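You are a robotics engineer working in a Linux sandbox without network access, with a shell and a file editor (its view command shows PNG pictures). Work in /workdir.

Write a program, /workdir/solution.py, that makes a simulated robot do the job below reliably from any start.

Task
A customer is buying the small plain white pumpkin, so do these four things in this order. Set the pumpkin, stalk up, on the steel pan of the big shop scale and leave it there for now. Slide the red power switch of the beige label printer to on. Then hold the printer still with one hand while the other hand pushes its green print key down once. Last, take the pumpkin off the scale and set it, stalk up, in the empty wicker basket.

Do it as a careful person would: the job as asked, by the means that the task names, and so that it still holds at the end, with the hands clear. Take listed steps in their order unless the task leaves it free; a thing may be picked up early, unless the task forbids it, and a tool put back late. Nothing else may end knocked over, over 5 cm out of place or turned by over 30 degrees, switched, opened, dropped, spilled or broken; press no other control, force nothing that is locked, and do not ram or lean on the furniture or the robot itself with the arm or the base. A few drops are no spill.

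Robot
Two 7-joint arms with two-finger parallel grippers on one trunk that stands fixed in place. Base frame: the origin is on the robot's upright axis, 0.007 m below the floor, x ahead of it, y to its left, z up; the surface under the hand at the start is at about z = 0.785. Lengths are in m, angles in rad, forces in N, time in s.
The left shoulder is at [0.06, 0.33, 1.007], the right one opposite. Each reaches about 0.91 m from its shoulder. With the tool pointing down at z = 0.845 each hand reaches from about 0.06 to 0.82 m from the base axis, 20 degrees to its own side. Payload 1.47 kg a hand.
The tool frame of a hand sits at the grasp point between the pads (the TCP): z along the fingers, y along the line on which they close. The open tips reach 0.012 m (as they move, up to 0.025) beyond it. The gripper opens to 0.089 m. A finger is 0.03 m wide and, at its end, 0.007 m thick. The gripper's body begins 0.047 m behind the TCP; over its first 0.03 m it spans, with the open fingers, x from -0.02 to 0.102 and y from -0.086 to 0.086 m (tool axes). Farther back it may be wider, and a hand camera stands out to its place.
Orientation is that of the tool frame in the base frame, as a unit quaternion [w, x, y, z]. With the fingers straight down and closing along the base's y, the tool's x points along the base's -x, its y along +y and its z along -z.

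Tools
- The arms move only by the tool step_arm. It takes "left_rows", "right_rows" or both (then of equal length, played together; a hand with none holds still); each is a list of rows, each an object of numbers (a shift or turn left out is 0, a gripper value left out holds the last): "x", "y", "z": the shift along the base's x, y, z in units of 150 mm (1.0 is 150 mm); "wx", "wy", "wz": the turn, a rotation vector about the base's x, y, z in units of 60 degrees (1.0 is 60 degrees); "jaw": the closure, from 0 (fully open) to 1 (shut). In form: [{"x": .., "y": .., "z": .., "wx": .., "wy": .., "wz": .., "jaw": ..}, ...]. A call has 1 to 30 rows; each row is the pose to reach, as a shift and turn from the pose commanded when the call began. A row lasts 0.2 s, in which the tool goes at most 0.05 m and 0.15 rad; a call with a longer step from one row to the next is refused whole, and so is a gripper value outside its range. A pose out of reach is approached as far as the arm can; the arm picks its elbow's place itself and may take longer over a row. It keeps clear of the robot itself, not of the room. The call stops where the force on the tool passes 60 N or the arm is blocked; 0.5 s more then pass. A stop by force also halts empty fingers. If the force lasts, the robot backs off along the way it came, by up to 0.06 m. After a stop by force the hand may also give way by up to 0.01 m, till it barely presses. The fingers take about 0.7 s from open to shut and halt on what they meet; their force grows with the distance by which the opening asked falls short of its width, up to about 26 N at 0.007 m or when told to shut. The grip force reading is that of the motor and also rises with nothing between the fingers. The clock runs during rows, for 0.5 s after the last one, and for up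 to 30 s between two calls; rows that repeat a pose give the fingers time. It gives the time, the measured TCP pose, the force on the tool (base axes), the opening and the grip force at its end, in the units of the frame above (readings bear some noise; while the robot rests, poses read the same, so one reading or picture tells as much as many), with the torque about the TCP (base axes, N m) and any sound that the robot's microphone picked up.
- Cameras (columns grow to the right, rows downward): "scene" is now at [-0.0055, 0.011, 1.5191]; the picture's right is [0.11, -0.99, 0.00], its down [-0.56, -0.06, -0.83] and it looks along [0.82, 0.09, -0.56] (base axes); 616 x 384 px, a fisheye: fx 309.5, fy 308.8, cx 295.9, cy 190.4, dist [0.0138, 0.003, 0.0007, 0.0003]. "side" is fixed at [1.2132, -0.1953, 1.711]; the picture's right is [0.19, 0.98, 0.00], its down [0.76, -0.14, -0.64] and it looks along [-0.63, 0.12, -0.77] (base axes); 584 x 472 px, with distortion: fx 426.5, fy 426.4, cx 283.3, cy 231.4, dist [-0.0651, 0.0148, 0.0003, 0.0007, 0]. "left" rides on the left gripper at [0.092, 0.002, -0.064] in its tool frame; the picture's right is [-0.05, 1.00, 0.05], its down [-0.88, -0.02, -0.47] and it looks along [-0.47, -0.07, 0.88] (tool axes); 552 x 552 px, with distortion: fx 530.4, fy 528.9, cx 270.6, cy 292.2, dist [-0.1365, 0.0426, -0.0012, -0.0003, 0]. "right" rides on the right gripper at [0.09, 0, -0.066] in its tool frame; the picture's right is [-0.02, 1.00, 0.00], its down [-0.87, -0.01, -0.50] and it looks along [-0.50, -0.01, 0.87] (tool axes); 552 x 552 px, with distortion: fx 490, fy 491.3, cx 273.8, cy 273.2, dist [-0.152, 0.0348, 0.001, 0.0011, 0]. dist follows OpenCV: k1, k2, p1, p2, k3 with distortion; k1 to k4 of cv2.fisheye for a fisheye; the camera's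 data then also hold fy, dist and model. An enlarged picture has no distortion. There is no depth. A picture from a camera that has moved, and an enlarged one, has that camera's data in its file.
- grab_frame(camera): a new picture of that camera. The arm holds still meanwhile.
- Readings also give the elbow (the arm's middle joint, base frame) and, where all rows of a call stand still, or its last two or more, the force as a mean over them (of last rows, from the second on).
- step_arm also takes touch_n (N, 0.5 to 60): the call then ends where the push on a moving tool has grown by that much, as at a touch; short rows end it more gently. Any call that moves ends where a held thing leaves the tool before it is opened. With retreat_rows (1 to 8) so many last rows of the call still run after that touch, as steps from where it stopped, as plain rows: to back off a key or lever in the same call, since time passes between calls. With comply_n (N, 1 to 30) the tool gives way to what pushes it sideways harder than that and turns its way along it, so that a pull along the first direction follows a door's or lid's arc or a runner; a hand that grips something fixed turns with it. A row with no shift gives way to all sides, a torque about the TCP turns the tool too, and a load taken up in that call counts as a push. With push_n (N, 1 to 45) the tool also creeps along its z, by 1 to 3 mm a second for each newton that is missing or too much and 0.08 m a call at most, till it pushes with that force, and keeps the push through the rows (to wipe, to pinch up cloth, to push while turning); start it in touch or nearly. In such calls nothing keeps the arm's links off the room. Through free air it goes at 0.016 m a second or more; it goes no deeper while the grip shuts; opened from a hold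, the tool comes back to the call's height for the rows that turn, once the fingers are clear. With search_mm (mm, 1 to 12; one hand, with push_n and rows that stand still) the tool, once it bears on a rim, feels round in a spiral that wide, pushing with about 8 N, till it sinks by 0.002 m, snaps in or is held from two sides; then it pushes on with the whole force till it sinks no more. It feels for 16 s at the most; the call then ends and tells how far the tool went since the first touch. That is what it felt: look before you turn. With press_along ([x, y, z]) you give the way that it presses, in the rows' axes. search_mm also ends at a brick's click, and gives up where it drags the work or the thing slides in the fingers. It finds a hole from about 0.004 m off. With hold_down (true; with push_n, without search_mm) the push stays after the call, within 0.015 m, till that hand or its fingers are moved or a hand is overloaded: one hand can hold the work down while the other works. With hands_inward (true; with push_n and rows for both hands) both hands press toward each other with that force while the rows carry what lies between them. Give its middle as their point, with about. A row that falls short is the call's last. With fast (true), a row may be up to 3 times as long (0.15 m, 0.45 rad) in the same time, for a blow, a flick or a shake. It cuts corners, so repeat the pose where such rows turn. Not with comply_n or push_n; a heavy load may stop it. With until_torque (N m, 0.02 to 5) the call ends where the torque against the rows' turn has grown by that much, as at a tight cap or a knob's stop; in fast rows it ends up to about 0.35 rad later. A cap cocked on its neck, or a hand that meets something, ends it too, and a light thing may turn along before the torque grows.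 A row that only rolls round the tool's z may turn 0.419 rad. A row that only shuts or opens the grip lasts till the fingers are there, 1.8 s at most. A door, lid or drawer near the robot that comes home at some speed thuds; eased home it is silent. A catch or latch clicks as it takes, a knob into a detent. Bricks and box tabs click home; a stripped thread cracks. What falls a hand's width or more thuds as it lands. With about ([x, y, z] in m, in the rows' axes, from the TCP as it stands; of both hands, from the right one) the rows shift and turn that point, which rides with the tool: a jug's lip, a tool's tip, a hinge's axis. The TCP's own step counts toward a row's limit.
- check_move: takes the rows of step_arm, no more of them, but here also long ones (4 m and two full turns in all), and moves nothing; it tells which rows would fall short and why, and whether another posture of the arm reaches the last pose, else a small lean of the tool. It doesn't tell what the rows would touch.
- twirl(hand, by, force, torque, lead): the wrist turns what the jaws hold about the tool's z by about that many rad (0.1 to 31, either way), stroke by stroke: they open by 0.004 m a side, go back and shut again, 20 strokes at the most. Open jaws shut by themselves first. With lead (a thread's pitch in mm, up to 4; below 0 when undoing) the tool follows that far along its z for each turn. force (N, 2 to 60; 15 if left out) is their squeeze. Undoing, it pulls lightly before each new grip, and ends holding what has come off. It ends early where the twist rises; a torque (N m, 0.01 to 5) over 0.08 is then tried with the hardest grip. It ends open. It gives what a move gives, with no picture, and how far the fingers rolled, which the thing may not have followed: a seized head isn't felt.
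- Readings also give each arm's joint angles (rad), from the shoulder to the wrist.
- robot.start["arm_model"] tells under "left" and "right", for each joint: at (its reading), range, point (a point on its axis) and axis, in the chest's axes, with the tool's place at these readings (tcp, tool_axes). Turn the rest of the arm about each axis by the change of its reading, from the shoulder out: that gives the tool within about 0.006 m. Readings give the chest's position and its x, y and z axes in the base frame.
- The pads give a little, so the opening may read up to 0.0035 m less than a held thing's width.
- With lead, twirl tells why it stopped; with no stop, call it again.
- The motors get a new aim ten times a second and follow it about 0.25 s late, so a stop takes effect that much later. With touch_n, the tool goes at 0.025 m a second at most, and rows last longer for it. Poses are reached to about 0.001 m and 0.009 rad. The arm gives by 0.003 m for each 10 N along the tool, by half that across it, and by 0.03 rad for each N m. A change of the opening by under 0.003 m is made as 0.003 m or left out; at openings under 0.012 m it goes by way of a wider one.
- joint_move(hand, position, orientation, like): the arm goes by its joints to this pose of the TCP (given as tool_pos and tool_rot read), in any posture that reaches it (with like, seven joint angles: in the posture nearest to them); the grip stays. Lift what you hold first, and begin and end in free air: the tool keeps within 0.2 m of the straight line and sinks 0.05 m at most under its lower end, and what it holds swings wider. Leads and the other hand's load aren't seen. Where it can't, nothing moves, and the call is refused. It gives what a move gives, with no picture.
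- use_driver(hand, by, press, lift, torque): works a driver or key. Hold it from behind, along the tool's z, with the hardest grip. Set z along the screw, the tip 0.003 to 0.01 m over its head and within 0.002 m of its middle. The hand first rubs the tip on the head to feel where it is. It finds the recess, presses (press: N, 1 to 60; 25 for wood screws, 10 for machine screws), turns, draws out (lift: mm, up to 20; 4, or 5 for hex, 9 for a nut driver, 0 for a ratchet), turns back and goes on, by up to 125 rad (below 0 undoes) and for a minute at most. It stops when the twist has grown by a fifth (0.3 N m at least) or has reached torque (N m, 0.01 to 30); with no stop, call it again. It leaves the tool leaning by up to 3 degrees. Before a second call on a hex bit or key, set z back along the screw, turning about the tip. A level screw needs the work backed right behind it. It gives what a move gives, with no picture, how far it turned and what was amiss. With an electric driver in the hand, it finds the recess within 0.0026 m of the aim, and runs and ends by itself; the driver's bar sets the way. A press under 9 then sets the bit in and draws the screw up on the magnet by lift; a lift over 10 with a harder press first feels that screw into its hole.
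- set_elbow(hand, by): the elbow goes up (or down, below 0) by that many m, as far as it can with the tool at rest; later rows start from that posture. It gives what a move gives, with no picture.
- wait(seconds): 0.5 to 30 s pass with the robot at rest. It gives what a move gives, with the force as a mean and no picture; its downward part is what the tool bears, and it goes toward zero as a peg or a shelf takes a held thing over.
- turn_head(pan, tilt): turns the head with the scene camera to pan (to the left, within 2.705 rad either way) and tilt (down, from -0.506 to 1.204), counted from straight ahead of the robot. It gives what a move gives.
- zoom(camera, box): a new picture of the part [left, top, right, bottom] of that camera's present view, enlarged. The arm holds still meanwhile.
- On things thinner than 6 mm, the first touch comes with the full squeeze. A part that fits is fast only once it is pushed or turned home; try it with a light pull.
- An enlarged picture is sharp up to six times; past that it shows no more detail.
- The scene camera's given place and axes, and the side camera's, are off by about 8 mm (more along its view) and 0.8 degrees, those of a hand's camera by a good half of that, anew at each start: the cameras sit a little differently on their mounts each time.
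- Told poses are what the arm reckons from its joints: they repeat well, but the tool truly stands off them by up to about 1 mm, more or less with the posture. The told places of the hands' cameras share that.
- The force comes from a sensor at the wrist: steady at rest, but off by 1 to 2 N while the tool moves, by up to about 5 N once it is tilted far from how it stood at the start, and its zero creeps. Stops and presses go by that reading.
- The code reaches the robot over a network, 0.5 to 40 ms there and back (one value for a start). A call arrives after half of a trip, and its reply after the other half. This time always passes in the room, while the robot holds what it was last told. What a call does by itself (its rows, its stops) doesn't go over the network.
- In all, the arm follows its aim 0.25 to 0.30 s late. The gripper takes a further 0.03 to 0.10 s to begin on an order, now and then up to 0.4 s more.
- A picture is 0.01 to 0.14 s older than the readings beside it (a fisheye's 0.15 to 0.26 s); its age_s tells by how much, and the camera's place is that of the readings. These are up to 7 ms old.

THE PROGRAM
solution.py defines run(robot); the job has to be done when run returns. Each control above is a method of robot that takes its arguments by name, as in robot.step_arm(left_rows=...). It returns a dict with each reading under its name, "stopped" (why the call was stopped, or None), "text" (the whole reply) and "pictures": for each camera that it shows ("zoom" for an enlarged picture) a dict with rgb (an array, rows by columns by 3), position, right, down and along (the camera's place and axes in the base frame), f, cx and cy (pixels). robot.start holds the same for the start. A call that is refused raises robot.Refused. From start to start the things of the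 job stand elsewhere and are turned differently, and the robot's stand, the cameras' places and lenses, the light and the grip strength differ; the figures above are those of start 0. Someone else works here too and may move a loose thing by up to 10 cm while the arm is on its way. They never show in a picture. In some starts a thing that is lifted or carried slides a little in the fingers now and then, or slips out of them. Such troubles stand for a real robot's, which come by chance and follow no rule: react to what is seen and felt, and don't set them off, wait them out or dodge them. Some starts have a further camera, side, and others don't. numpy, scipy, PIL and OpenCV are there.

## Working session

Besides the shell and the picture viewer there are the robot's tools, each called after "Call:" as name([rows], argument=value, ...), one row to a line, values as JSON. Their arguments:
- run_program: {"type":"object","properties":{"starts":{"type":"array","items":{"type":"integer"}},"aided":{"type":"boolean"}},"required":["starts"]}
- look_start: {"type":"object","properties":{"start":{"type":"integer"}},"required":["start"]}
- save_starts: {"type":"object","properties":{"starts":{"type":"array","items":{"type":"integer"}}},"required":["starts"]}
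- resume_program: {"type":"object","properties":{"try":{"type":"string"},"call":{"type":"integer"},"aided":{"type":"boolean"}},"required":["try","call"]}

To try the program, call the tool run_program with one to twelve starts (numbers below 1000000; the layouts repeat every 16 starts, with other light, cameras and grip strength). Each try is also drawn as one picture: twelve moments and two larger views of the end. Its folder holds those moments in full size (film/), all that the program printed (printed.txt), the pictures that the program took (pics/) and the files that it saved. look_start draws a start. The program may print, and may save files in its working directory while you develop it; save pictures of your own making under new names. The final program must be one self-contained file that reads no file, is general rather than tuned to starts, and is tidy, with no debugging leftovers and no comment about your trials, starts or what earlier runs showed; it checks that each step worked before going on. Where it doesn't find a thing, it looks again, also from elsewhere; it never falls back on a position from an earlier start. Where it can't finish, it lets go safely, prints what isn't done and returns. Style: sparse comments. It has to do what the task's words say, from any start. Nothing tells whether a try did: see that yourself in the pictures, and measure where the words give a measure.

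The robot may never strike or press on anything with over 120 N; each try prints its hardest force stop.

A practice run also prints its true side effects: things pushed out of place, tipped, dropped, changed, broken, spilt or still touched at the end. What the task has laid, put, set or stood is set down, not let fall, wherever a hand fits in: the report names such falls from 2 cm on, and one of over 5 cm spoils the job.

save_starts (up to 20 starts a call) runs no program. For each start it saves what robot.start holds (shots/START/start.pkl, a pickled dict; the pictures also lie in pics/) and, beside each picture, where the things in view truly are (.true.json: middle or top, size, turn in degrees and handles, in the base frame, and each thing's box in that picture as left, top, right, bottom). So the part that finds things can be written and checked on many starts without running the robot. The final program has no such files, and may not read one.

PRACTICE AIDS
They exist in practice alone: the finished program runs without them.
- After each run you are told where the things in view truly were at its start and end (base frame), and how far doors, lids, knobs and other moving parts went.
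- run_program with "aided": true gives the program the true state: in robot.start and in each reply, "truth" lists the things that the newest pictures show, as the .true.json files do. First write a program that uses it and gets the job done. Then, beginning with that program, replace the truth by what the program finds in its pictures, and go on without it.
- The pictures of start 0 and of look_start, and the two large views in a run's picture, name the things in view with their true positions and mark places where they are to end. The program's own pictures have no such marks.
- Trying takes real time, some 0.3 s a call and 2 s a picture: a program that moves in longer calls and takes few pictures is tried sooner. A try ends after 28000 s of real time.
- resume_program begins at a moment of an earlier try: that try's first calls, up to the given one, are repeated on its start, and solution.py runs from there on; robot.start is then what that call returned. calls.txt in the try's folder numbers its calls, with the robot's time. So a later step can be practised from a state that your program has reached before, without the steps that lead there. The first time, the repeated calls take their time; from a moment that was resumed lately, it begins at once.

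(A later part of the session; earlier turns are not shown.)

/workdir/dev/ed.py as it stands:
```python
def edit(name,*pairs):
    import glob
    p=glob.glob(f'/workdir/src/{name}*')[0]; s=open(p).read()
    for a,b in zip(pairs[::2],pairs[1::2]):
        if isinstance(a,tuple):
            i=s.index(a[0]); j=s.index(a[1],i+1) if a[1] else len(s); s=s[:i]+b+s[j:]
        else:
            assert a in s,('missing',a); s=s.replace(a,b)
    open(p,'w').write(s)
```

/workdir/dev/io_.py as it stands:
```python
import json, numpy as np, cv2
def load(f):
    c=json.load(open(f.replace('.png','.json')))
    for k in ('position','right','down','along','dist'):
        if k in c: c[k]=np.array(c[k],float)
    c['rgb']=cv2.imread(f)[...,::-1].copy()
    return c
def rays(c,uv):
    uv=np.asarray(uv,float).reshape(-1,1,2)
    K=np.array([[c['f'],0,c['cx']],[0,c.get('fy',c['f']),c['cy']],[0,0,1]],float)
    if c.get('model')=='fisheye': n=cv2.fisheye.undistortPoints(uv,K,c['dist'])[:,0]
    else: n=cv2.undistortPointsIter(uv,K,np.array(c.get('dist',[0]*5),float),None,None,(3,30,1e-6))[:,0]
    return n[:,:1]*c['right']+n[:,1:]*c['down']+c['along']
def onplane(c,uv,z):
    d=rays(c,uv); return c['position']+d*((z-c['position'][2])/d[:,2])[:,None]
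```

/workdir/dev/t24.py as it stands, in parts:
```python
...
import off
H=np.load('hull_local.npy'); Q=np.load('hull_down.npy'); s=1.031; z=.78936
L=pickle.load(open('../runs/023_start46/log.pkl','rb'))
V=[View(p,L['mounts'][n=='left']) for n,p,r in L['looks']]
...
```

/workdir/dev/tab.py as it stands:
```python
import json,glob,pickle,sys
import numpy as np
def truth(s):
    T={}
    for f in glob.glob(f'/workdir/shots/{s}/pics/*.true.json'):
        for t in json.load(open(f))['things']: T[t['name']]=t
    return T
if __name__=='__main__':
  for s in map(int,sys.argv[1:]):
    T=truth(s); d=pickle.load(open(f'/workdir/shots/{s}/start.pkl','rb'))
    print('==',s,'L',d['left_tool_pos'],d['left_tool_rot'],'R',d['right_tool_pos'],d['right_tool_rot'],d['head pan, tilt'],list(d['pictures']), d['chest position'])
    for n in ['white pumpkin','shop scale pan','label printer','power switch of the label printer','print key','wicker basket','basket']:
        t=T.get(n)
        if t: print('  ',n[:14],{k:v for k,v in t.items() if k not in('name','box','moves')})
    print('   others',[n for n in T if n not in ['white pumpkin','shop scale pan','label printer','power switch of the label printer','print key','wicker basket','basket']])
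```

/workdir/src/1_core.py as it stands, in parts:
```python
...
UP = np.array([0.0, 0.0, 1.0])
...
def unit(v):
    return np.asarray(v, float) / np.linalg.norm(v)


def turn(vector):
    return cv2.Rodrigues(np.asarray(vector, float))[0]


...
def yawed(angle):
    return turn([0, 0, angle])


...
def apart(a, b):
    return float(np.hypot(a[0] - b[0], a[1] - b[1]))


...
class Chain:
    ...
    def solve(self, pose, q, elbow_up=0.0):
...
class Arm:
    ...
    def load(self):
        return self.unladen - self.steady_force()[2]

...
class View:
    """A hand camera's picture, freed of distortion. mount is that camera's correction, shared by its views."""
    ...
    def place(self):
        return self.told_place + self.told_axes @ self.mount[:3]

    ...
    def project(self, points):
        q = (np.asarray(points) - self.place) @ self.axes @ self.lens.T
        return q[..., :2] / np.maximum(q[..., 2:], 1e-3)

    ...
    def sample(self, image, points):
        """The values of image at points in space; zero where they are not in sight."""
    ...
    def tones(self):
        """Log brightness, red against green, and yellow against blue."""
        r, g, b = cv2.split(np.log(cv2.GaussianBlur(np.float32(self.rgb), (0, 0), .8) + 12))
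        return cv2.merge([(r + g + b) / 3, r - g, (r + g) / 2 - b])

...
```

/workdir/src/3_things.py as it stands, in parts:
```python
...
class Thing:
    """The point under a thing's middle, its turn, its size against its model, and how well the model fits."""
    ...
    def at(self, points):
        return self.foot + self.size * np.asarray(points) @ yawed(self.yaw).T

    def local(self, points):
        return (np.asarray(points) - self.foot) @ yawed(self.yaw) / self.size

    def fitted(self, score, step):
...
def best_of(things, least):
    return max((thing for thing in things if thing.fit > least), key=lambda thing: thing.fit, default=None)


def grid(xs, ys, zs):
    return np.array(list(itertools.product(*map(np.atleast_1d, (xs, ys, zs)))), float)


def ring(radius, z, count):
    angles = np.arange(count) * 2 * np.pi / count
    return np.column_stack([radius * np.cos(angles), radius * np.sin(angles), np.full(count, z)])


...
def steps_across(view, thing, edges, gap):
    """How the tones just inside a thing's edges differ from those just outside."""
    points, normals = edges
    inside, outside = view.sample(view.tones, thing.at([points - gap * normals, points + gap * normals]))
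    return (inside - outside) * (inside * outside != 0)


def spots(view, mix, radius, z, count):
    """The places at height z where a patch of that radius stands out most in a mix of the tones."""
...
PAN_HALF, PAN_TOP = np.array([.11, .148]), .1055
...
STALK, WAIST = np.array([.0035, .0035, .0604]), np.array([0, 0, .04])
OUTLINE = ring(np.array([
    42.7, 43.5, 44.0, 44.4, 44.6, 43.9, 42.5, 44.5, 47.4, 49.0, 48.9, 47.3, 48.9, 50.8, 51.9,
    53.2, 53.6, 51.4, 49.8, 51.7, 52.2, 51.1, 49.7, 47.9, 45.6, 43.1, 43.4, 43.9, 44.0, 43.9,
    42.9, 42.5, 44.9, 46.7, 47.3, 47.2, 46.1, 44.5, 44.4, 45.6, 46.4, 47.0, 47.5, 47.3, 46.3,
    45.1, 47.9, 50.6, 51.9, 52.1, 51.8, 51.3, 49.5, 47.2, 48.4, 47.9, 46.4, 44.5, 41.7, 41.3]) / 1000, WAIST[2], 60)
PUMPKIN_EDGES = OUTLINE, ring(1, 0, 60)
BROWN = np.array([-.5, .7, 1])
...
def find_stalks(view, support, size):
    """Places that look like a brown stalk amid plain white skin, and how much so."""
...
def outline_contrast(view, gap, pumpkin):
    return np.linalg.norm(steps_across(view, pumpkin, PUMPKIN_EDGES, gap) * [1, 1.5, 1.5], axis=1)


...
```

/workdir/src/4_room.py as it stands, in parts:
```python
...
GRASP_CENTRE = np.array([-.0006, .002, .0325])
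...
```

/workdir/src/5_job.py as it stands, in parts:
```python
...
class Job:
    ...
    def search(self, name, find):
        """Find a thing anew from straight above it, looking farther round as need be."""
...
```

```bash
cd /workdir/dev && cat > t25.py <<'E'
from off import *
import off
H=np.load('hull_local.npy'); Q=np.load('hull_down.npy'); s=1.031; z=.78936
L=pickle.load(open('../runs/023_start46/log.pkl','rb'))
V=[View(p,L['mounts'][n=='left']) for n,p,r in L['looks']]; v=V[16]
M=np.array([-1,1,1])
for h in (.024,.028,.032):
    off.PUMPKIN_EDGES=(OUTLINE*M*[1,1,0]+[0,0,h],ring(1,0,60)*M)
    def score(gap,t): return np.tanh(outline_contrast(v,gap,t)/.25).mean()
    f=Thing(np.array([.425,-.117,z]),.09,s).fitted(partial(score,.0018),.002).fitted(partial(score,.0009),.0005)
    on,*of=(outline_contrast(v,.0009,replace(f,size=f.size*k)) for k in (1,.94,1.06))
    print(h,f,np.mean(on>sum(of)))
    if h==.028: F=f; E=off.PUMPKIN_EDGES[0]
A=np.zeros((3,3)); b=np.zeros(3); off.STALK=np.array([0,0,.061])
for w in [v]+V[-8:]:
    st,lk=find_stalks(w,z,s); k=np.argmax((lk+1)*(np.linalg.norm(st[:,:2]-F.foot[:2],axis=1)<.008)); print(round(lk[k],1),round(np.delete(lk,k).max(),1),end='; ')
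    u=unit(st[k]-w.place); q=np.eye(3)-np.outer(u,u); A+=q; b+=q@w.place
print('scar',F.local(np.linalg.solve(A,b)))
D=replace(F,size=s).local(Q); np.save('hull_down_local.npy',D)
for name,P in (('up',H),('down',D)):
    print(name,P.min(0),P.max(0)); print('az  ',*['%6d'%e for e in range(-40,41,5)])
    for a in range(-24,25,8):
        print('%4d'%a,*['%6.1f'%(np.ptp(P@(yawed(np.radians(a))@[np.cos(np.radians(e)),0,np.sin(np.radians(e))]))*1000) for e in range(-40,41,5)])
im=cv2.resize(v.rgb,None,fx=3,fy=3,interpolation=cv2.INTER_CUBIC)
for p in v.project(F.at(E)): cv2.circle(im,tuple(np.int32(p*3+1)),2,(255,0,0),-1)
u=v.project(F.at(WAIST))*3; im=cv2.getRectSubPix(im,(800,800),tuple(map(float,u)))
img=np.full((800,600,3),255,np.uint8)
for k,ax in enumerate((0,1)):
    for P,c in ((H*[-1,1,-1]+[0,0,.064],(0,0,255)),(D,(255,0,0))):
        hh=cv2.convexHull(np.float32(P[:,[ax,2]]))[:,0]; cv2.polylines(img,[np.int32(np.c_[300+hh[:,0]*4500,370+400*k-hh[:,1]*4500])],True,c,1)
cv2.imwrite('m.png',np.hstack([im,img])[...,::-1])
E
python3 t25.py
```

```text
0.024 Thing(foot=array([ 0.4242, -0.1138,  0.7894]), yaw=np.float64(0.10915359611621303), size=np.float64(1.0687679840877324), fit=np.float64(0.6900206025331737)) 0.7833333333333333
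0.028 Thing(foot=array([ 0.4243, -0.1143,  0.7894]), yaw=np.float64(0.10861435015391903), size=np.float64(1.0484553781909227), fit=np.float64(0.6848282245247646)) 0.75
0.032 Thing(foot=array([ 0.4244, -0.1144,  0.7894]), yaw=np.float64(0.10915787507412156), size=np.float64(1.0329323681823046), fit=np.float64(0.684836343684112)) 0.7666666666666667
3.9 5.4; 3.0 4.3; 2.8 2.8; 1.5 2.6; 1.0 3.8; 0.8 3.1; 0.7 2.5; 1.3 1.6; 2.0 3.3; scar [ 0.0014 -0.0022  0.0598]
up [-0.0449 -0.0486  0.    ] [0.0438 0.0524 0.0692]
az      -40    -35    -30    -25    -20    -15    -10     -5      0      5     10     15     20     25     30     35     40
 -24   89.7   91.5   92.9   93.8   94.6   95.0   95.0   94.7   94.0   93.7   93.2   92.8   92.2   91.5   90.3   88.4   86.9
 -16   86.8   88.7   90.1   90.9   91.2   92.2   92.6   92.9   92.9   92.8   92.4   91.7   90.8   90.3   89.1   87.7   86.5
  -8   85.4   87.1   88.7   89.6   90.0   90.3   90.8   90.9   91.1   91.0   90.5   89.7   89.1   88.6   87.5   86.5   85.5
   0   85.8   87.3   88.4   89.0   89.4   89.2   89.0   89.1   88.7   88.7   88.4   87.5   87.0   86.4   85.4   84.6   83.8
   8   87.9   89.4   90.5   91.2   91.4   91.4   91.5   91.4   91.0   90.5   89.6   88.9   87.9   86.8   85.4   84.3   83.7
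  16   89.3   91.0   92.1   92.7   92.9   92.9   92.7   92.4   92.0   91.6   90.7   89.8   89.2   88.2   86.5   84.4   83.2
  24   89.9   91.4   92.6   93.1   93.3   93.5   93.3   93.0   92.6   92.1   91.1   90.2   89.3   88.3   86.7   84.5   83.4
down [-0.0435 -0.051   0.0005] [0.0454 0.0508 0.0684]
az      -40    -35    -30    -25    -20    -15    -10     -5      0      5     10     15     20     25     30     35     40
 -24   89.4   90.4   91.5   92.8   93.6   93.9   93.5   92.9   92.6   92.1   91.3   90.0   88.8   87.8   86.6   85.0   84.7
 -16   88.7   89.9   91.0   91.8   92.5   92.7   92.6   92.2   92.0   91.7   90.8   90.0   89.1   87.8   86.6   85.0   84.6
  -8   87.8   88.9   89.9   90.3   91.1   91.5   91.3   91.1   90.7   90.5   89.7   89.1   88.4   87.1   85.6   84.9   84.2
   0   86.2   87.2   88.1   88.6   89.0   89.4   89.5   89.3   88.9   88.4   88.1   88.0   87.6   87.0   86.0   85.0   84.7
   8   83.9   85.3   86.6   87.6   88.4   89.1   89.7   89.8   89.7   89.6   89.4   88.6   87.8   86.7   86.0   85.7   85.6
  16   83.4   85.1   86.4   88.0   89.3   90.1   90.6   90.9   91.2   91.3   90.8   90.2   89.0   87.6   85.8   86.0   85.8
  24   84.8   86.9   88.7   90.1   91.6   92.6   93.1   93.2   92.9   92.6   91.7   90.9   89.6   87.6   85.7   85.4   85.5
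```

View /workdir/dev/m.png

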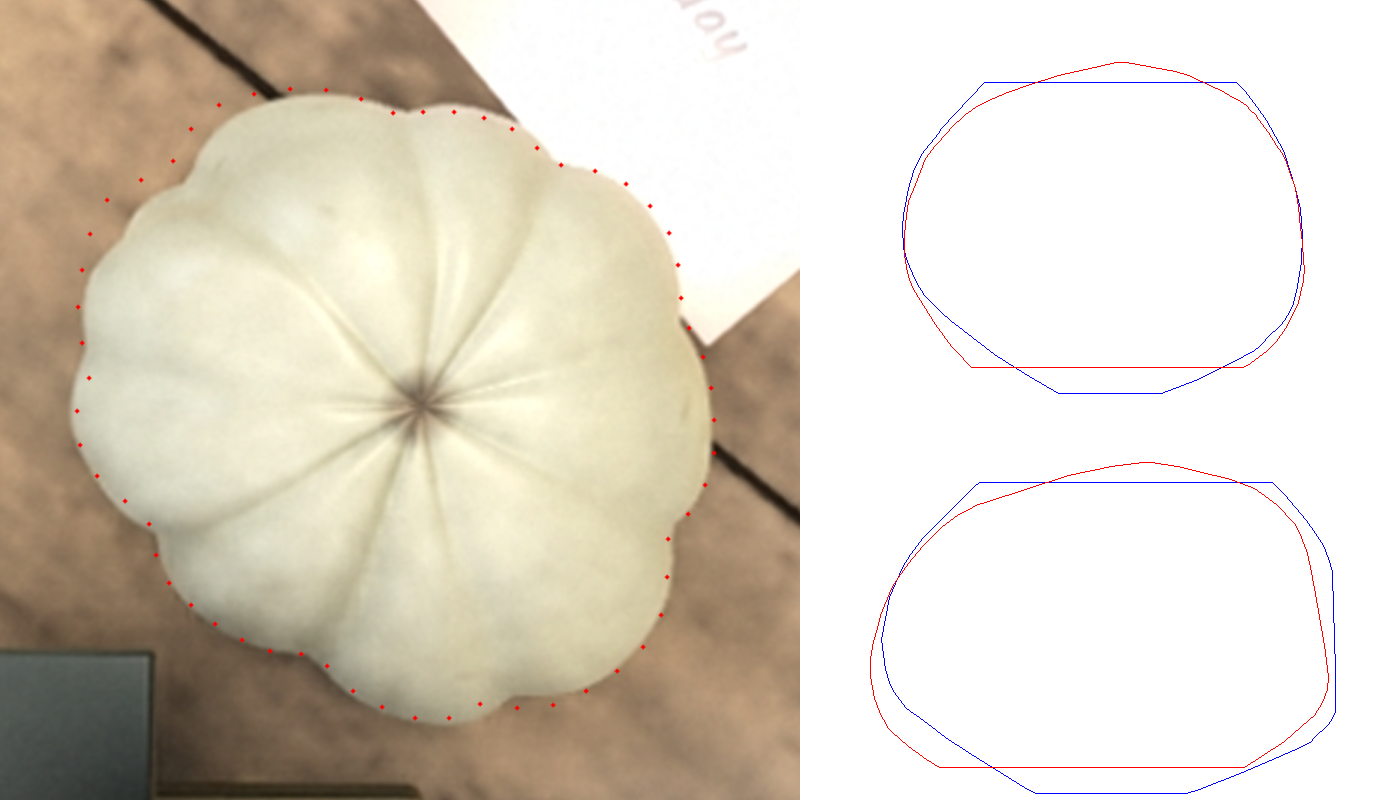

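```bash
cd /workdir/dev && cat > t26.py <<'E'
from off import *
H=np.load('hull_local.npy'); D=np.load('hull_down_local.npy'); s=1.031; z=.78936
L=pickle.load(open('../runs/023_start46/log.pkl','rb'))
v=View(L['looks'][16][1],L['mounts'][L['looks'][16][0]=='left'])
F=Thing(np.array([.4243,-.1143,z]),.1086,s)
rs=np.arange(.036,.058,.0001); R=[]
r0=np.linalg.norm(OUTLINE[:,:2],axis=1)[(30-np.arange(60))%60]
for d,r in zip(ring(1,0,60),r0):
    P=d*rs[:,None]+[0,0,.032]
    c=np.linalg.norm(steps_across(v,F,(P,d+0*P),.0005)*[1,1.5,1.5],axis=1)*(abs(rs-r)<.0065)
    R.append(rs[np.argmax(c)])
R=np.array(R); print(np.round(R*1000,1).tolist())
im=cv2.resize(v.rgb,None,fx=3,fy=3,interpolation=cv2.INTER_CUBIC)
for i,p in enumerate(v.project(F.at(ring(R,.032,60)))):
    cv2.circle(im,tuple(np.int32(p*3+1)),2,(255,0,0),-1)
    if i%5==0: cv2.putText(im,str(i),tuple(np.int32(p*3+4)),0,.5,(0,0,255))
u=v.project(F.at(WAIST))*3; cv2.imwrite('m.png',cv2.getRectSubPix(im,(760,760),tuple(map(float,u)))[...,::-1])
c=np.array([0,0,.032])
print([(a,round(-((D-c)@turn([np.radians(a),0,0]).T)[:,2].min()*1000,1)) for a in range(-150,151,10)])
for name,P,yo in (('up',H,.14),('down',D,0),('down',D,-.14),('down',D,.14)):
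    o=''
    for lean in (-10,0,10,22,26,30,33):
        ax=(yawed(np.interp(lean,(10,30),(0,yo)))@turn([0,-np.radians(lean),0])); q=(P-GRASP_CENTRE)@ax
        hi,lo=q[q[:,0]>q[:,0].max()-.0007].mean(0),q[q[:,0]<q[:,0].min()+.0007].mean(0)
        o+='\n %d: w %.1f mid %.1f hi %s lo %s'%(lean,1000*np.ptp(q[:,0]),500*(q[:,0].max()+q[:,0].min()),np.int32(hi[1:]*1000),np.int32(lo[1:]*1000))
    print(name,yo,o)
E
python3 t26.py
```

```text
[44.0, 45.9, 48.5, 45.4, 44.1, 44.3, 46.0, 47.5, 48.6, 57.4, 49.6, 48.7, 46.6, 48.2, 49.2, 49.4, 50.6, 50.2, 48.5, 49.3, 50.1, 49.3, 47.9, 46.1, 43.5, 43.2, 44.4, 44.7, 44.2, 43.5, 42.4, 41.3, 42.6, 45.3, 47.2, 48.4, 49.3, 49.0, 47.7, 49.5, 51.3, 51.8, 51.4, 50.6, 48.6, 46.0, 45.9, 47.1, 47.3, 46.7, 46.1, 45.2, 44.8, 44.4, 45.9, 46.5, 46.5, 46.3, 44.9, 43.0]
[(-150, np.float64(43.6)), (-140, np.float64(45.9)), (-130, np.float64(47.8)), (-120, np.float64(48.9)), (-110, np.float64(48.9)), (-100, np.float64(48.5)), (-90, np.float64(50.8)), (-80, np.float64(52.3)), (-70, np.float64(52.4)), (-60, np.float64(51.3)), (-50, np.float64(49.3)), (-40, np.float64(46.0)), (-30, np.float64(43.3)), (-20, np.float64(40.6)), (-10, np.float64(36.6)), (0, np.float64(31.5)), (10, np.float64(37.2)), (20, np.float64(41.8)), (30, np.float64(45.2)), (40, np.float64(47.9)), (50, np.float64(50.7)), (60, np.float64(52.2)), (70, np.float64(52.6)), (80, np.float64(52.2)), (90, np.float64(51.0)), (100, np.float64(48.9)), (110, np.float64(46.7)), (120, np.float64(44.3)), (130, np.float64(41.6)), (140, np.float64(39.4)), (150, np.float64(37.1))]
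up 0.14 
 -10: w 89.0 mid -0.4 hi [-4  2] lo [-12   3]
 0: w 88.7 mid 0.0 hi [1 0] lo [1 1]
 10: w 88.4 mid 0.1 hi [ 5 -4] lo [4 2]
 22: w 86.7 mid 0.1 hi [ 5 -7] lo [-3  3]
 26: w 86.1 mid -0.1 hi [ 4 -9] lo [-2  3]
 30: w 85.4 mid -0.2 hi [  4 -10] lo [0 3]
 33: w 84.8 mid -0.5 hi [  4 -11] lo [4 0]
down 0 
 -10: w 89.5 mid 2.6 hi [-13  -4] lo [-3 -5]
 0: w 88.9 mid 1.6 hi [-12  -8] lo [-3 -3]
 10: w 88.1 mid 0.6 hi [-2 -2] lo [ 2 -1]
 22: w 87.4 mid 0.3 hi [ 1 -4] lo [2 3]
 26: w 86.8 mid 0.3 hi [ 2 -5] lo [2 4]
 30: w 86.0 mid 0.3 hi [ 3 -5] lo [1 5]
 33: w 85.2 mid 0.3 hi [ 2 -4] lo [0 3]
down -0.14 
 -10: w 89.5 mid 2.6 hi [-13  -4] lo [-3 -5]
 0: w 88.9 mid 1.6 hi [-12  -8] lo [-3 -3]
 10: w 88.1 mid 0.6 hi [-2 -2] lo [ 2 -1]
 22: w 87.5 mid 0.1 hi [-2 -7] lo [1 3]
 26: w 86.5 mid -0.1 hi [-1 -7] lo [1 4]
 30: w 85.6 mid -0.1 hi [-1 -7] lo [0 6]
 33: w 85.1 mid 0.1 hi [ 3 -3] lo [0 7]
down 0.14 
 -10: w 89.5 mid 2.6 hi [-13  -4] lo [-3 -5]
 0: w 88.9 mid 1.6 hi [-12  -8] lo [-3 -3]
 10: w 88.1 mid 0.6 hi [-2 -2] lo [ 2 -1]
 22: w 87.4 mid 0.5 hi [ 0 -3] lo [3 3]
 26: w 86.7 mid 0.6 hi [ 0 -5] lo [4 4]
 30: w 86.0 mid 0.6 hi [ 0 -5] lo [1 0]
 33: w 85.8 mid 0.4 hi [ 0 -5] lo [-1 -3]
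```

View /workdir/dev/m.png

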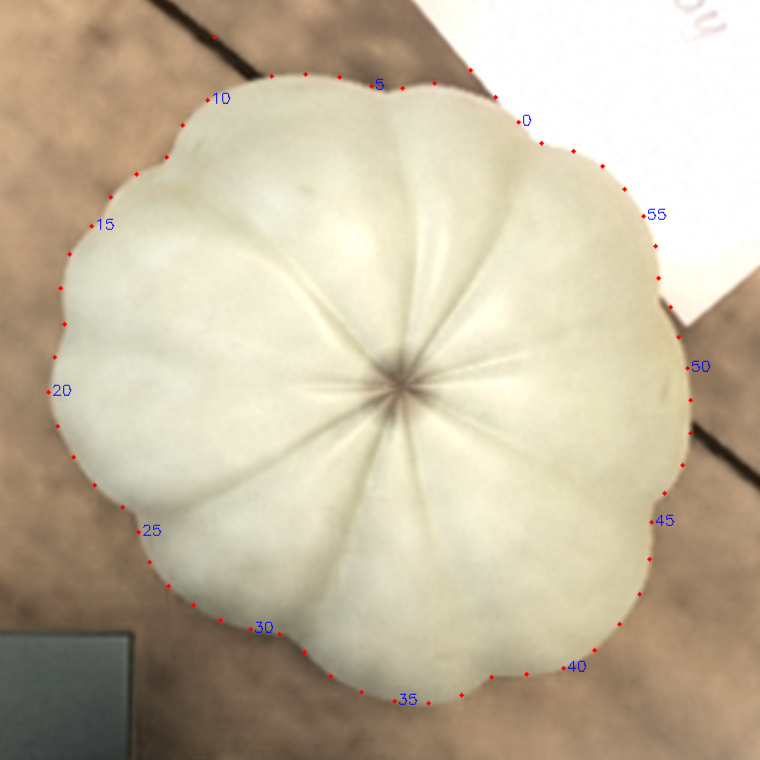

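```bash
cd /workdir && cp -r src dev/src_021 && cd dev && python3 - <<'E'
from ed import edit
edit('3',
'''@dataclass(eq=False)
class Thing:
    """The point under a thing's middle, its turn, its size against its model, and how well the model fits."""
    foot: np.ndarray
    yaw: float = 0.0
    size: float = 1.0
    fit: float = 0.0
''','''@dataclass(eq=False)
class Thing:
    """The point under a thing's middle, its turn, its size against its model, and how well the model fits."""
    foot: np.ndarray
    yaw: float = 0.0
    size: float = 1.0
    fit: float = 0.0
    face: "Face" = None
    on_edge: bool = False
''',
'''            return Thing(self.foot + [x[0], x[1], 0], self.yaw + 12 * x[2], self.size + 6 * x[3])
''','''            return Thing(self.foot + [x[0], x[1], 0], self.yaw + 12 * x[2], self.size + 6 * x[3], face=self.face)
''',
'''    sigma = .7 * radius * view.lens[0, 0] / (view.place[2] - z)
''','''    sigma = .7 * radius * view.lens[0, 0] / max(view.place[2] - z, .05)
''',
('# The pumpkin is narrowest','BROWN ='),'''
class Face:
    """An end of the pumpkin from above: the brown eye in its middle, its outline (in mm) and where to grip it."""

    def __init__(self, eye, centre, skew, waist, radii):
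        self.eye, self.centre, self.skew, self.waist = np.array(eye), np.array(centre), skew, waist * UP
        self.edges = ring(np.divide(radii, 1000), waist, len(radii)), ring(1, 0, len(radii))


# The pumpkin is narrowest along its x.
STALK_UP = Face((.0035, .0035, .0604), (-.0006, .002, .0325), .14, .04, [
    42.7, 43.5, 44.0, 44.4, 44.6, 43.9, 42.5, 44.5, 47.4, 49.0, 48.9, 47.3, 48.9, 50.8, 51.9,
    53.2, 53.6, 51.4, 49.8, 51.7, 52.2, 51.1, 49.7, 47.9, 45.6, 43.1, 43.4, 43.9, 44.0, 43.9,
    42.9, 42.5, 44.9, 46.7, 47.3, 47.2, 46.1, 44.5, 44.4, 45.6, 46.4, 47.0, 47.5, 47.3, 46.3,
    45.1, 47.9, 50.6, 51.9, 52.1, 51.8, 51.3, 49.5, 47.2, 48.4, 47.9, 46.4, 44.5, 41.7, 41.3])
STALK_DOWN = Face((.0014, -.0022, .0598), (.0009, .001, .03), -.14, .032, [
    44.0, 45.2, 45.7, 45.4, 44.1, 44.3, 46.0, 47.5, 48.6, 49.6, 49.6, 48.7, 46.6, 48.2, 49.2,
    49.4, 50.6, 50.2, 48.5, 49.3, 50.1, 49.3, 47.9, 46.1, 43.5, 43.2, 44.4, 44.7, 44.2, 43.5,
    42.4, 41.3, 42.6, 45.3, 47.2, 48.4, 49.3, 49.0, 47.7, 49.5, 51.3, 51.8, 51.4, 50.6, 48.6,
    46.0, 45.9, 47.1, 47.3, 46.7, 46.1, 45.2, 43.9, 44.4, 45.9, 46.5, 46.5, 46.3, 44.9, 43.0])
''',
('def find_stalks','    skin ='),'''def find_eyes(view, support, size):
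    """Places that look like a brown eye amid plain white skin, and how much so."""
    stalks = spots(view, BROWN, .005 * size, support + STALK_UP.eye[2] * size, 150)
''',
'stalks','eyes',
'def stalk_in_place','def eye_in_place',
'pumpkin.at(STALK + grid(','pumpkin.at(pumpkin.face.eye + grid(',
'PUMPKIN_EDGES, gap','pumpkin.face.edges, gap',
('def find_pumpkins',None),'''def fit_outline(view, eye, size):
    """The pumpkin that best explains the edges round an eye; its fit is the share of its outline that shows."""
    def score(gap, thing):
        return np.tanh(outline_contrast(view, gap, thing) / .25).mean()

    found = []
    for face in (STALK_UP, STALK_DOWN):
        turns = [Thing(eye - size * yawed(yaw) @ face.eye, yaw, size, face=face) for yaw in np.arange(0, 6.28, .09)]
        scores = np.array([score(.0022, thing) for thing in turns])
        peaks = scores * (scores == ndimage.maximum_filter1d(scores, 5, mode="wrap"))
        rough = best_of((turns[i].fitted(partial(score, .0018), .0012) for i in np.argsort(-peaks)[:6]), -1)
        fine = rough.fitted(partial(score, .0009), .0005)
        on, *off = (outline_contrast(view, .0009, replace(fine, size=fine.size * k)) for k in (1, .94, 1.06))
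        found.append(replace(fine, fit=np.mean(on > sum(off))))
    return best_of(found, -1)


def find_pumpkins(views, support, size):
    """What may be the pumpkin on a surface at height support."""
    seen = [(view, *eye) for view in views for eye in zip(*find_eyes(view, support, size)) if eye[1] > 1]
    if not seen:
        return []
    views, eyes, likeness = map(np.array, zip(*seen))
    distances = np.linalg.norm(eyes[:, None] - eyes, axis=2)
    votes, found = (distances < .006) @ likeness, []
    while votes.any() and len(found) < 8 and not best_of(found, .75):
        same = distances[np.argmax(votes)] < .006
        votes[same] = 0
        view, eye = min(zip(views[same], eyes[same]), key=lambda pair: apart(pair[0].place, pair[1]))
        found.append(fit_outline(view, eye, size))
    return [thing for thing in found if abs(thing.size / size - 1) < .06]
''')
E
cat > t27.py <<'E'
"finder check on logged looks: close looks and far looks, both faces"
from off import *
import off
for d,P,ids,s in (('../runs/023_start46',(.426,-.118),range(0,17),1.03),('../runs/017_start37',(.458,-.038),(113,115,123,133,136,141),.938),('../runs/021_start38',(.2665,-.3248),range(0,17),1.025),('../runs/021_start13',(.3533,-.3358),range(0,17),.938)):
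    L=pickle.load(open(d+'/log.pkl','rb')); z=L['counter']; V=[]
    for i in ids:
        n,pic,r=L['looks'][i]; v=View(pic,L['mounts'][n=='left']); V.append(v)
        if not v.sample(v.valid,np.array([[*P,z+.06]]))[0]: continue
        t=time.time(); e,lk=find_eyes(v,z,s); near=np.linalg.norm(e[:,:2]-P,axis=1)<.025
        F=find_pumpkins([v],z,s)
        print(d[-7:],i,'h %.2f ang %d lk %.1f rank %d'%(v.place[2]-z,np.degrees(np.arctan2(apart(v.place,P),v.place[2]-z)),(lk*near).max(),(lk>(lk*near).max()).sum()),['%s%s %.2f'%('*' if apart(f.foot,P)<.025 else '','U' if f.face is STALK_UP else 'D',f.fit) for f in F],'%.1fs'%(time.time()-t))
    print('  all',['%s%s %.2f'%('*' if apart(f.foot,P)<.025 else '','U' if f.face is STALK_UP else 'D',f.fit) for f in find_pumpkins(V[:16],z,s)])
E
python3 t27.py
```

```text
start46 1 h 0.72 ang 23 lk 2.8 rank 5 ['U 0.37', 'U 0.22', 'U 0.23', 'D 0.35', 'U 0.27', '*D 0.33', 'U 0.28', 'U 0.22'] 0.8s
start46 2 h 0.69 ang 21 lk 3.5 rank 0 ['*U 0.57', 'D 0.18', 'D 0.23', 'U 0.23', 'U 0.35', 'U 0.27', 'D 0.30'] 0.7s
start46 3 h 0.72 ang 12 lk 3.3 rank 2 ['D 0.30', '*D 0.82'] 0.3s
start46 4 h 0.69 ang 8 lk 3.1 rank 1 ['*D 0.88'] 0.2s
start46 5 h 0.70 ang 5 lk 3.2 rank 2 ['U 0.32', 'U 0.22', '*D 0.73', 'D 0.18', 'D 0.12', 'U 0.22', 'D 0.28', 'D 0.32'] 0.7s
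start46 8 h 0.68 ang 35 lk 0.0 rank 135 ['U 0.13', 'D 0.17', 'D 0.20', 'D 0.12', 'U 0.17', 'U 0.13', 'U 0.12', 'D 0.20'] 0.7s
start46 9 h 0.71 ang 28 lk 1.2 rank 20 ['U 0.18', 'U 0.15', 'U 0.10', 'U 0.20', 'U 0.15', 'D 0.22', 'U 0.12'] 0.8s
start46 10 h 0.68 ang 22 lk 2.4 rank 0 ['*D 0.57', 'U 0.22', 'D 0.25', 'D 0.27', 'U 0.33', 'U 0.12', 'D 0.28'] 0.8s
start46 11 h 0.69 ang 16 lk 2.1 rank 1 ['U 0.22', '*D 0.65', 'U 0.12', 'D 0.23', 'U 0.20', 'U 0.22', 'U 0.20', 'D 0.22'] 0.8s
start46 12 h 0.42 ang 8 lk 2.6 rank 2 ['D 0.37', 'U 0.35', '*D 0.85'] 0.3s
start46 13 h 0.42 ang 42 lk 2.7 rank 7 ['U 0.40', 'D 0.20', 'U 0.27', 'U 0.25', 'U 0.32', 'U 0.30', 'U 0.23'] 0.8s
start46 15 h 0.42 ang 55 lk 0.0 rank 114 ['D 0.20', 'U 0.15', 'U 0.30', 'U 0.17', 'D 0.13', 'D 0.25', 'D 0.22', 'U 0.17'] 0.7s
start46 16 h 0.27 ang 1 lk 3.9 rank 1 ['D 0.18', '*D 0.97'] 0.3s
  all ['*D 0.85']
start37 115 h 0.55 ang 9 lk 1.7 rank 13 ['U 0.43', 'U 0.28', 'D 0.33', 'D 0.30', 'U 0.33', 'D 0.18', 'D 0.27', 'D 0.35'] 0.7s
start37 123 h 0.75 ang 8 lk 0.0 rank 143 ['U 0.30', 'U 0.22', 'U 0.30', 'D 0.25', 'U 0.15', 'U 0.18', 'U 0.18', 'D 0.12'] 0.7s
start37 133 h 0.43 ang 47 lk -0.0 rank 128 ['D 0.25', 'D 0.17', 'U 0.15', 'U 0.37', 'U 0.10', 'D 0.18', 'D 0.28'] 0.8s
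start37 141 h 0.55 ang 17 lk 1.7 rank 20 ['D 0.33', 'U 0.30', 'D 0.40', 'U 0.27', 'U 0.28', 'U 0.23', 'D 0.25', 'U 0.25'] 0.7s
  all ['U 0.43', 'D 0.25', 'D 0.25', 'U 0.30', 'U 0.28', 'D 0.33', '*D 0.97']
start38 0 h 0.73 ang 18 lk 4.7 rank 0 ['*U 0.78'] 0.1s
start38 1 h 0.73 ang 11 lk 6.5 rank 0 ['*U 0.90'] 0.1s
start38 3 h 0.73 ang 11 lk 8.3 rank 0 ['*U 0.83'] 0.1s
start38 5 h 0.71 ang 20 lk 6.9 rank 0 ['*U 0.47', 'U 0.32', 'U 0.08', 'U 0.10', 'U 0.15', 'U 0.25', 'U 0.22', 'U 0.27'] 0.8s
start38 11 h 0.71 ang 30 lk 6.5 rank 0 ['*U 0.27', 'U 0.22', 'U 0.30', 'D 0.12', 'U 0.17', 'U 0.22', '*U 0.23'] 0.8s
start38 12 h 0.42 ang 35 lk 12.1 rank 0 ['D 0.37', 'D 0.32', 'U 0.28', 'D 0.20', 'U 0.35', 'U 0.22', 'U 0.25'] 0.7s
start38 13 h 0.42 ang 27 lk 5.0 rank 0 ['*U 0.70', 'D 0.23', 'D 0.32', 'D 0.30', 'U 0.35', 'D 0.25', 'U 0.25', 'U 0.33'] 0.7s
start38 16 h 0.28 ang 2 lk 9.7 rank 0 ['*U 0.98'] 0.1s
  all ['*U 0.83']
start13 0 h 0.79 ang 15 lk 5.8 rank 0 ['*U 0.72', 'D 0.35', 'D 0.32', 'D 0.23', 'U 0.15', 'D 0.37', 'D 0.25'] 0.7s
start13 1 h 0.79 ang 6 lk 5.5 rank 1 ['U 0.27', '*U 0.85'] 0.2s
start13 2 h 0.75 ang 15 lk 6.4 rank 0 ['*U 0.62', 'U 0.33', 'D 0.27', 'U 0.20', 'U 0.33', 'U 0.20', 'U 0.32'] 0.7s
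start13 3 h 0.79 ang 5 lk 5.9 rank 0 ['*U 0.72', 'D 0.23', 'U 0.27', 'D 0.23', 'D 0.35', 'D 0.32', 'U 0.27', 'D 0.28'] 0.8s
start13 5 h 0.77 ang 18 lk 5.1 rank 0 ['*U 0.68', 'U 0.20', 'U 0.18', 'U 0.23', 'U 0.27', 'D 0.27', 'U 0.22'] 0.8s
start13 11 h 0.79 ang 27 lk 5.0 rank 0 ['*U 0.40', 'U 0.18', 'D 0.23', 'U 0.32', 'D 0.23', 'U 0.23'] 0.8s
start13 12 h 0.42 ang 32 lk 5.8 rank 0 ['*U 0.58', 'U 0.20', 'D 0.18', 'U 0.13', 'U 0.30', 'U 0.28', 'D 0.28', 'U 0.37'] 0.7s
start13 13 h 0.42 ang 21 lk 7.8 rank 0 ['*U 0.70', 'U 0.32', 'D 0.15', 'U 0.23', 'U 0.20', 'U 0.13', 'D 0.27'] 0.8s
start13 16 h 0.26 ang 1 lk 6.4 rank 0 ['*U 1.00'] 0.1s
  all ['*U 0.85']
```

```bash
cd /workdir/dev && python3 - <<'E'
from ed import edit
edit('3',
('def find_eyes','def eye_in_place'),'''def find_eyes(view, support, size):
    """Places that look like a brown eye amid a disc of plain white skin, and how much so."""
    eyes = spots(view, BROWN, .005 * size, support + STALK_UP.eye[2] * size, 250)
    skin = np.vstack([ring(.013, 0, 12), ring(.023, 0, 18), ring(.033, -.005, 24)])
    around, beyond = (np.ma.masked_equal(view.sample(view.tones, eyes[:, None] + size * points), 0)
                      for points in (skin, ring(.062, -.025, 24)))
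    tone = np.ma.median(around, axis=1)
    brown = (view.sample(view.tones, eyes) - tone).dot([0, .7, 1])
    mottle = around.std(axis=1).dot([.15, 1, 1])
    bounded = .2 + np.tanh(np.ma.median(abs(beyond - tone[:, None]).sum(2), axis=1) / .6)
    lighter, _, yellower = (tone - np.median(view.tones[::4, ::4], axis=(0, 1))).T
    white = np.exp(np.minimum(lighter, 0) - 2 * np.maximum(yellower, -.3))
    return eyes, (white * bounded * brown / (mottle + .02)).filled(0) * (around[..., 0].count(axis=1) > 30)


''')
E
python3 t27.py | cut -c1-130 | grep -v 'start13\|start38'
cat > t28.py <<'E'
"regression: all close looks of the pumpkin in traced runs"
from off import *
import off
from multiprocessing import Pool
def one(d):
    L=pickle.load(open(d+'/log.pkl','rb')); o=d.split('/')[-1]
    if 'counter' not in L: return o
    z=L['counter']; seen=[l for l in open(d+'/trace.txt') if l.startswith('SEE')]
    looks=[(n,p) for n,p,r in L['looks'] if r['tag']=='search/look_down']
    first=[View(p,L['mounts'][n=='left']) for n,p,r in L['looks'][:18] if 'survey' in r['tag']]; k=0
    for l,(n,p) in zip(seen,looks):
        if 'pumpkin [' not in l: continue
        foot=np.array(re.search(r'\[([^\]]*)\]',l)[1].split(),float); s=float(re.search(r'size (\S+)',l)[1]); v=View(p,L['mounts'][n=='left'])
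        if not k:
            f=best_of((f for h in (0,PAN_TOP*s) for f in find_pumpkins(first,z+h,s)),0); o+=' survey %s%s %.2f |'%('*' if apart(f.foot,foot)<.01 else 'WRONG','U' if f.face is STALK_UP else 'D',f.fit)
        k+=1
        if k>5: break
        e,lk=find_eyes(v,foot[2],s); near=np.linalg.norm(e[:,:2]-foot[:2],axis=1)<.015; f=best_of(find_pumpkins([v],foot[2],s),0)
        o+=' h%.2f lk %.1f/%.1f %s;'%(foot[2]-z,(lk*near).max(),(lk*~near).max(),f and '%s%.2f'%('U' if f.face is STALK_UP else 'D',f.fit))
    return o
for o in Pool(2).imap(one,sorted(os.path.dirname(f) for f in glob.glob('../runs/01[679]*/trace.txt')+glob.glob('../runs/021*/trace.txt'))): print(o)
E
python3 t28.py
```

```text
start46 1 h 0.72 ang 23 lk 3.1 rank 2 ['U 0.37', 'U 0.23', '*D 0.33', 'U 0.22', 'U 0.27', 'D 0.35', 'U 0.17', 'U 0.22'] 0.8s
start46 2 h 0.69 ang 21 lk 3.7 rank 0 ['*U 0.57', 'D 0.18', 'D 0.23', 'U 0.23', 'U 0.27', 'D 0.32', 'D 0.30', 'D 0.27'] 0.8s
start46 3 h 0.72 ang 12 lk 3.4 rank 1 ['*D 0.82'] 0.2s
start46 4 h 0.69 ang 8 lk 3.4 rank 0 ['*D 0.88'] 0.1s
start46 5 h 0.70 ang 5 lk 3.3 rank 2 ['U 0.32', 'U 0.22', '*D 0.73', 'D 0.18', 'D 0.12', 'D 0.15', 'U 0.20', 'D 0.20'] 0.8s
start46 8 h 0.68 ang 35 lk 0.0 rank 215 ['D 0.20', 'D 0.17', 'D 0.12', 'U 0.17', 'U 0.13', 'D 0.05', 'U 0.13'] 0.8s
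start46 9 h 0.71 ang 28 lk 1.3 rank 10 ['U 0.18', 'U 0.10', 'U 0.15', 'U 0.15', 'U 0.15', 'D 0.27', 'U 0.20'] 0.8s
start46 10 h 0.68 ang 22 lk 2.5 rank 0 ['*D 0.57', 'D 0.35', 'D 0.25', 'D 0.27', 'D 0.23', 'U 0.12'] 0.8s
start46 11 h 0.69 ang 16 lk 2.2 rank 1 ['U 0.22', '*D 0.65', 'U 0.12', 'D 0.23', 'U 0.20', 'U 0.15', 'U 0.28'] 0.7s
start46 12 h 0.42 ang 8 lk 2.7 rank 1 ['D 0.37', '*D 0.85'] 0.2s
start46 13 h 0.42 ang 42 lk 2.6 rank 2 ['U 0.40', 'D 0.20', 'U 0.22', 'D 0.30', 'U 0.23', 'D 0.28', 'D 0.23'] 0.8s
start46 15 h 0.42 ang 55 lk 0.0 rank 198 ['D 0.20', 'D 0.13', 'U 0.17', 'U 0.30', 'U 0.17', 'D 0.20'] 0.8s
start46 16 h 0.27 ang 1 lk 4.0 rank 1 ['D 0.18', '*D 0.97'] 0.3s
  all ['*D 0.85']
start37 115 h 0.55 ang 9 lk 1.9 rank 1 ['U 0.43', '*D 0.97'] 0.2s
start37 123 h 0.75 ang 8 lk 1.6 rank 6 ['U 0.30', 'U 0.30', 'U 0.22', 'U 0.18', 'U 0.15', 'U 0.27', '*D 0.72', 'D 0.25'] 0.7s
start37 133 h 0.43 ang 47 lk 0.0 rank 205 ['D 0.25', 'D 0.17', 'U 0.10', 'U 0.15', 'D 0.20', 'U 0.37', 'D 0.08'] 0.8s
start37 141 h 0.55 ang 17 lk 1.9 rank 1 ['D 0.25', '*D 0.73', 'D 0.27', 'U 0.30', 'D 0.15', 'U 0.12'] 0.8s
  all ['U 0.43', 'D 0.25', '*D 0.97']
  all ['*U 0.83']
  all ['*U 0.85']
016_start32 survey *U 0.88 | h-0.00 lk 10.8/1.2 U0.98; h0.11 lk 2.5/1.1 U0.88; h0.11 lk 2.5/1.1 U0.90; h0.01 lk 11.4/1.5 U0.87;
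016_start33 survey *U 0.82 | h0.00 lk 8.9/1.4 U0.98; h0.10 lk 2.3/1.2 U0.97;
016_start34 survey *U 0.77 | h-0.00 lk 7.1/1.6 U1.00; h0.10 lk 2.6/0.8 U0.98; h0.10 lk 2.6/0.8 U0.98; h0.01 lk 9.9/0.9 U0.92;
016_start35 survey *U 0.52 | h-0.00 lk 11.5/0.8 U1.00; h0.10 lk 3.2/1.3 U0.95; h0.10 lk 3.1/1.3 U0.97; h0.01 lk 14.0/1.2 U0.88;
016_start37 survey *U 0.77 | h-0.00 lk 6.4/1.3 U1.00; h0.10 lk 1.9/1.5 U0.98;
016_start38 survey *U 0.88 | h0.00 lk 9.6/1.9 U0.98; h0.00 lk 10.2/2.0 U0.98; h0.00 lk 10.6/1.9 U0.98; h0.00 lk 9.8/1.8 U0.98;
017_start33 survey *U 0.77 | h0.00 lk 10.1/1.3 U0.98; h0.10 lk 2.3/1.1 U0.97; h0.10 lk 1.6/1.0 U0.98; h0.01 lk 11.4/1.7 U0.88;
017_start37 survey *U 0.78 | h-0.00 lk 6.5/1.4 U1.00; h0.10 lk 2.0/1.1 U0.98; h0.10 lk 2.1/1.5 U0.85; h0.10 lk 1.8/1.5 U0.95;
017_start38 survey *U 0.90 | h-0.00 lk 9.7/1.8 U0.98; h-0.00 lk 9.6/1.8 U0.98; h-0.00 lk 9.8/2.1 U1.00; h0.11 lk 2.4/1.5 U0.98; h0.11 lk 3.0/1.6 U1.00;
017_start39 survey *U 0.72 | h0.00 lk 10.0/0.8 U0.97; h0.00 lk 10.2/0.9 U1.00; h0.11 lk 1.6/1.5 U0.90; h0.11 lk 2.0/1.5 U0.90; h0.01 lk 16.9/1.3 U0.95;
017_start40 survey *U 0.85 | h0.00 lk 11.9/1.2 U0.97; h0.10 lk 2.8/1.4 U1.00; h0.10 lk 2.1/1.3 U0.98;
017_start42 survey *U 0.60 | h0.00 lk 6.2/1.0 U0.95; h0.10 lk 1.3/2.4 U0.98; h0.10 lk 1.5/2.4 U0.98; h0.01 lk 7.4/1.7 U0.87;
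019_start37 survey *U 0.73 | h-0.00 lk 7.0/1.2 U1.00; h-0.00 lk 5.5/1.5 U0.95; h-0.00 lk 6.5/1.2 U1.00; h-0.00 lk 5.5/2.1 U0.92; h-0.00 lk 6.6/1.3 U0.97;
019_start38 survey *U 0.83 | h0.00 lk 10.6/1.9 U1.00; h0.11 lk 2.8/1.6 U0.97;
019_start40 survey *U 0.87 | h0.00 lk 12.0/1.2 U0.97; h0.00 lk 7.6/1.4 U1.00; h0.00 lk 11.6/1.4 U1.00; h0.10 lk 2.6/1.2 U1.00; h0.10 lk 2.8/1.3 U1.00;
019_start41 survey *U 0.82 | h-0.00 lk 11.0/1.0 U0.93; h0.11 lk 2.5/1.2 U1.00; h0.11 lk 2.6/1.0 U0.98; h0.01 lk 16.1/1.5 U0.93;
019_start46 survey *U 0.75 | h0.00 lk 8.9/2.8 U0.98; h0.00 lk 5.4/3.4 U0.87; h0.00 lk 11.1/2.9 U0.93; h0.11 lk 2.7/0.8 U1.00; h0.11 lk 2.4/0.8 U0.97;
021_start13 survey *U 0.85 | h0.00 lk 6.0/1.0 U1.00; h0.00 lk 4.4/1.1 U0.88; h0.00 lk 5.1/0.7 U0.98; h0.10 lk 1.7/1.4 U1.00; h0.10 lk 1.7/1.1 U1.00;
021_start37 survey *U 0.77 | h0.00 lk 7.1/1.6 U1.00; h0.10 lk 1.9/1.7 U0.98; h0.10 lk 1.8/1.8 U0.95; h0.01 lk 8.5/1.6 U0.93;
021_start38 survey *U 0.83 | h-0.00 lk 10.6/1.8 U0.98; h0.00 lk 11.1/1.8 U0.98; h0.00 lk 10.1/2.0 U1.00; h0.11 lk 2.6/1.5 U0.98; h0.11 lk 3.0/1.4 U1.00;
021_start40 survey *U 0.90 | h0.00 lk 11.4/1.4 U0.97; h0.10 lk 3.4/1.7 U0.98; h0.10 lk 3.4/1.6 U0.97; h0.01 lk 15.9/2.5 U0.98;
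```

```bash
cd /workdir/dev && cat > t29.py <<'E'
from off import *
def parts(view, support, size):
    eyes = spots(view, BROWN, .005 * size, support + STALK_UP.eye[2] * size, 250)
    skin = np.vstack([ring(.013, 0, 12), ring(.023, 0, 18), ring(.033, -.005, 24)])
    around, beyond = (np.ma.masked_equal(view.sample(view.tones, eyes[:, None] + size * points), 0) for points in (skin, ring(.062, -.025, 24)))
    tone = np.ma.median(around, axis=1)
    ok=(around[..., 0].count(axis=1) > 30)&(beyond[...,0].count(axis=1)>0)
    return [np.array(a)[ok] for a in (eyes,view.sample(view.tones, eyes) - tone,around.std(axis=1),np.ma.median(abs(beyond - tone[:, None]).sum(2), axis=1),tone - np.median(view.tones[::4, ::4], axis=(0, 1)),tone)]
data=[]
for d in sorted(os.path.dirname(f) for f in glob.glob('../runs/01[679]*/trace.txt')+glob.glob('../runs/021*/trace.txt')):
    L=pickle.load(open(d+'/log.pkl','rb')); z=L['counter']; seen=[l for l in open(d+'/trace.txt') if l.startswith('SEE')]; done=set()
    for l,(n,p) in zip(seen,[(n,p) for n,p,r in L['looks'] if r['tag']=='search/look_down']):
        if 'pumpkin [' not in l: continue
        foot=np.array(re.search(r'\[([^\]]*)\]',l)[1].split(),float); s=float(re.search(r'size (\S+)',l)[1]); k='pan' if foot[2]-z>.05 else 'low'
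        if k in done: continue
        done.add(k); data.append((k,foot,parts(View(p,L['mounts'][n=='left']),foot[2],s)))
for d,P,ids,s in (('../runs/023_start46',(.426,-.118),(3,4,5,11,12,16),1.03),('../runs/017_start37',(.458,-.038),(115,123,141),.938)):
    L=pickle.load(open(d+'/log.pkl','rb'))
    for i in ids:
        n,p,r=L['looks'][i]; data.append(('down',np.array(P),parts(View(p,L['mounts'][n=='left']),L['counter'],s)))
pickle.dump(data,open('eyes.pkl','wb'))
for k,foot,(e,c,sd,b,rel,tone) in data[::3]+data[-9::2]:
    i=np.argmax((np.linalg.norm(e[:,:2]-foot[:2],axis=1)<.015)*(c@BROWN)); print(k,c[i].round(2),sd[i].round(3),b[i].round(2),rel[i].round(2),tone[i].round(2))
E
python3 t29.py
```

```text
low [-0.26  0.12  0.24] [0.038 0.012 0.019] 0.95 [ 0.38 -0.17 -0.26] [5.37 0.03 0.03]
pan [-0.3   0.14  0.23] [0.078 0.016 0.022] 0.19 [ 0.32 -0.02  0.04] [ 5.45 -0.05  0.04]
low [-0.32  0.13  0.26] [0.049 0.005 0.018] 1.07 [ 0.49 -0.23 -0.19] [5.34 0.01 0.01]
pan [-0.27  0.15  0.21] [0.082 0.02  0.034] 0.22 [ 0.39 -0.    0.05] [ 5.44 -0.02  0.04]
pan [-0.28  0.15  0.24] [0.082 0.015 0.023] 0.19 [ 0.32 -0.02  0.04] [ 5.4  -0.05  0.04]
low [-0.31  0.15  0.25] [0.037 0.013 0.025] 0.82 [ 0.33 -0.16 -0.24] [ 5.39 -0.01  0.04]
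pan [-0.31  0.12  0.33] [0.044 0.016 0.039] 0.08 [0.25 0.01 0.01] [ 5.56 -0.    0.05]
low [-0.27  0.13  0.21] [0.063 0.016 0.029] 0.85 [ 0.31 -0.15 -0.18] [5.41 0.01 0.05]
pan [-0.26  0.16  0.22] [0.082 0.019 0.034] 0.25 [ 0.38 -0.    0.05] [ 5.38 -0.02  0.04]
low [-0.3   0.14  0.29] [0.035 0.009 0.018] 0.94 [ 0.51 -0.15 -0.18] [5.42 0.11 0.18]
pan [-0.32  0.15  0.33] [0.09  0.011 0.026] 0.15 [ 0.23 -0.01  0.04] [5.3  0.   0.01]
low [-0.27  0.13  0.27] [0.053 0.014 0.03 ] 0.56 [ 0.23 -0.12 -0.12] [5.38 0.01 0.09]
pan [-0.3   0.15  0.22] [0.083 0.021 0.034] 0.23 [ 0.39 -0.    0.05] [ 5.44 -0.02  0.04]
low [-0.29  0.14  0.28] [0.034 0.009 0.019] 0.93 [ 0.51 -0.15 -0.18] [5.41 0.11 0.18]
down [-0.58  0.09  0.12] [0.065 0.012 0.032] 0.8 [ 0.4  -0.12 -0.11] [5.49 0.02 0.12]
down [-0.56  0.1   0.11] [0.097 0.014 0.036] 0.71 [ 0.36 -0.11 -0.11] [5.37 0.02 0.12]
down [-0.5   0.05  0.04] [0.05  0.02  0.032] 1.04 [ 0.52 -0.2  -0.18] [ 5.43 -0.04 -0.  ]
down [-0.53  0.09  0.12] [0.068 0.009 0.028] 0.74 [ 0.45 -0.1  -0.09] [5.39 0.02 0.12]
down [-0.52  0.1   0.12] [0.073 0.011 0.03 ] 0.71 [ 0.5  -0.11 -0.1 ] [5.42 0.02 0.13]
down [-0.56  0.1   0.11] [0.097 0.014 0.036] 0.71 [ 0.36 -0.11 -0.11] [5.37 0.02 0.12]
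down [-0.65  0.06  0.05] [0.057 0.017 0.031] 1.0 [ 0.43 -0.14 -0.15] [ 5.45 -0.02 -0.  ]
down [-0.53  0.06  0.06] [0.084 0.015 0.029] 0.96 [ 0.37 -0.13 -0.14] [ 5.33 -0.03 -0.02]
```

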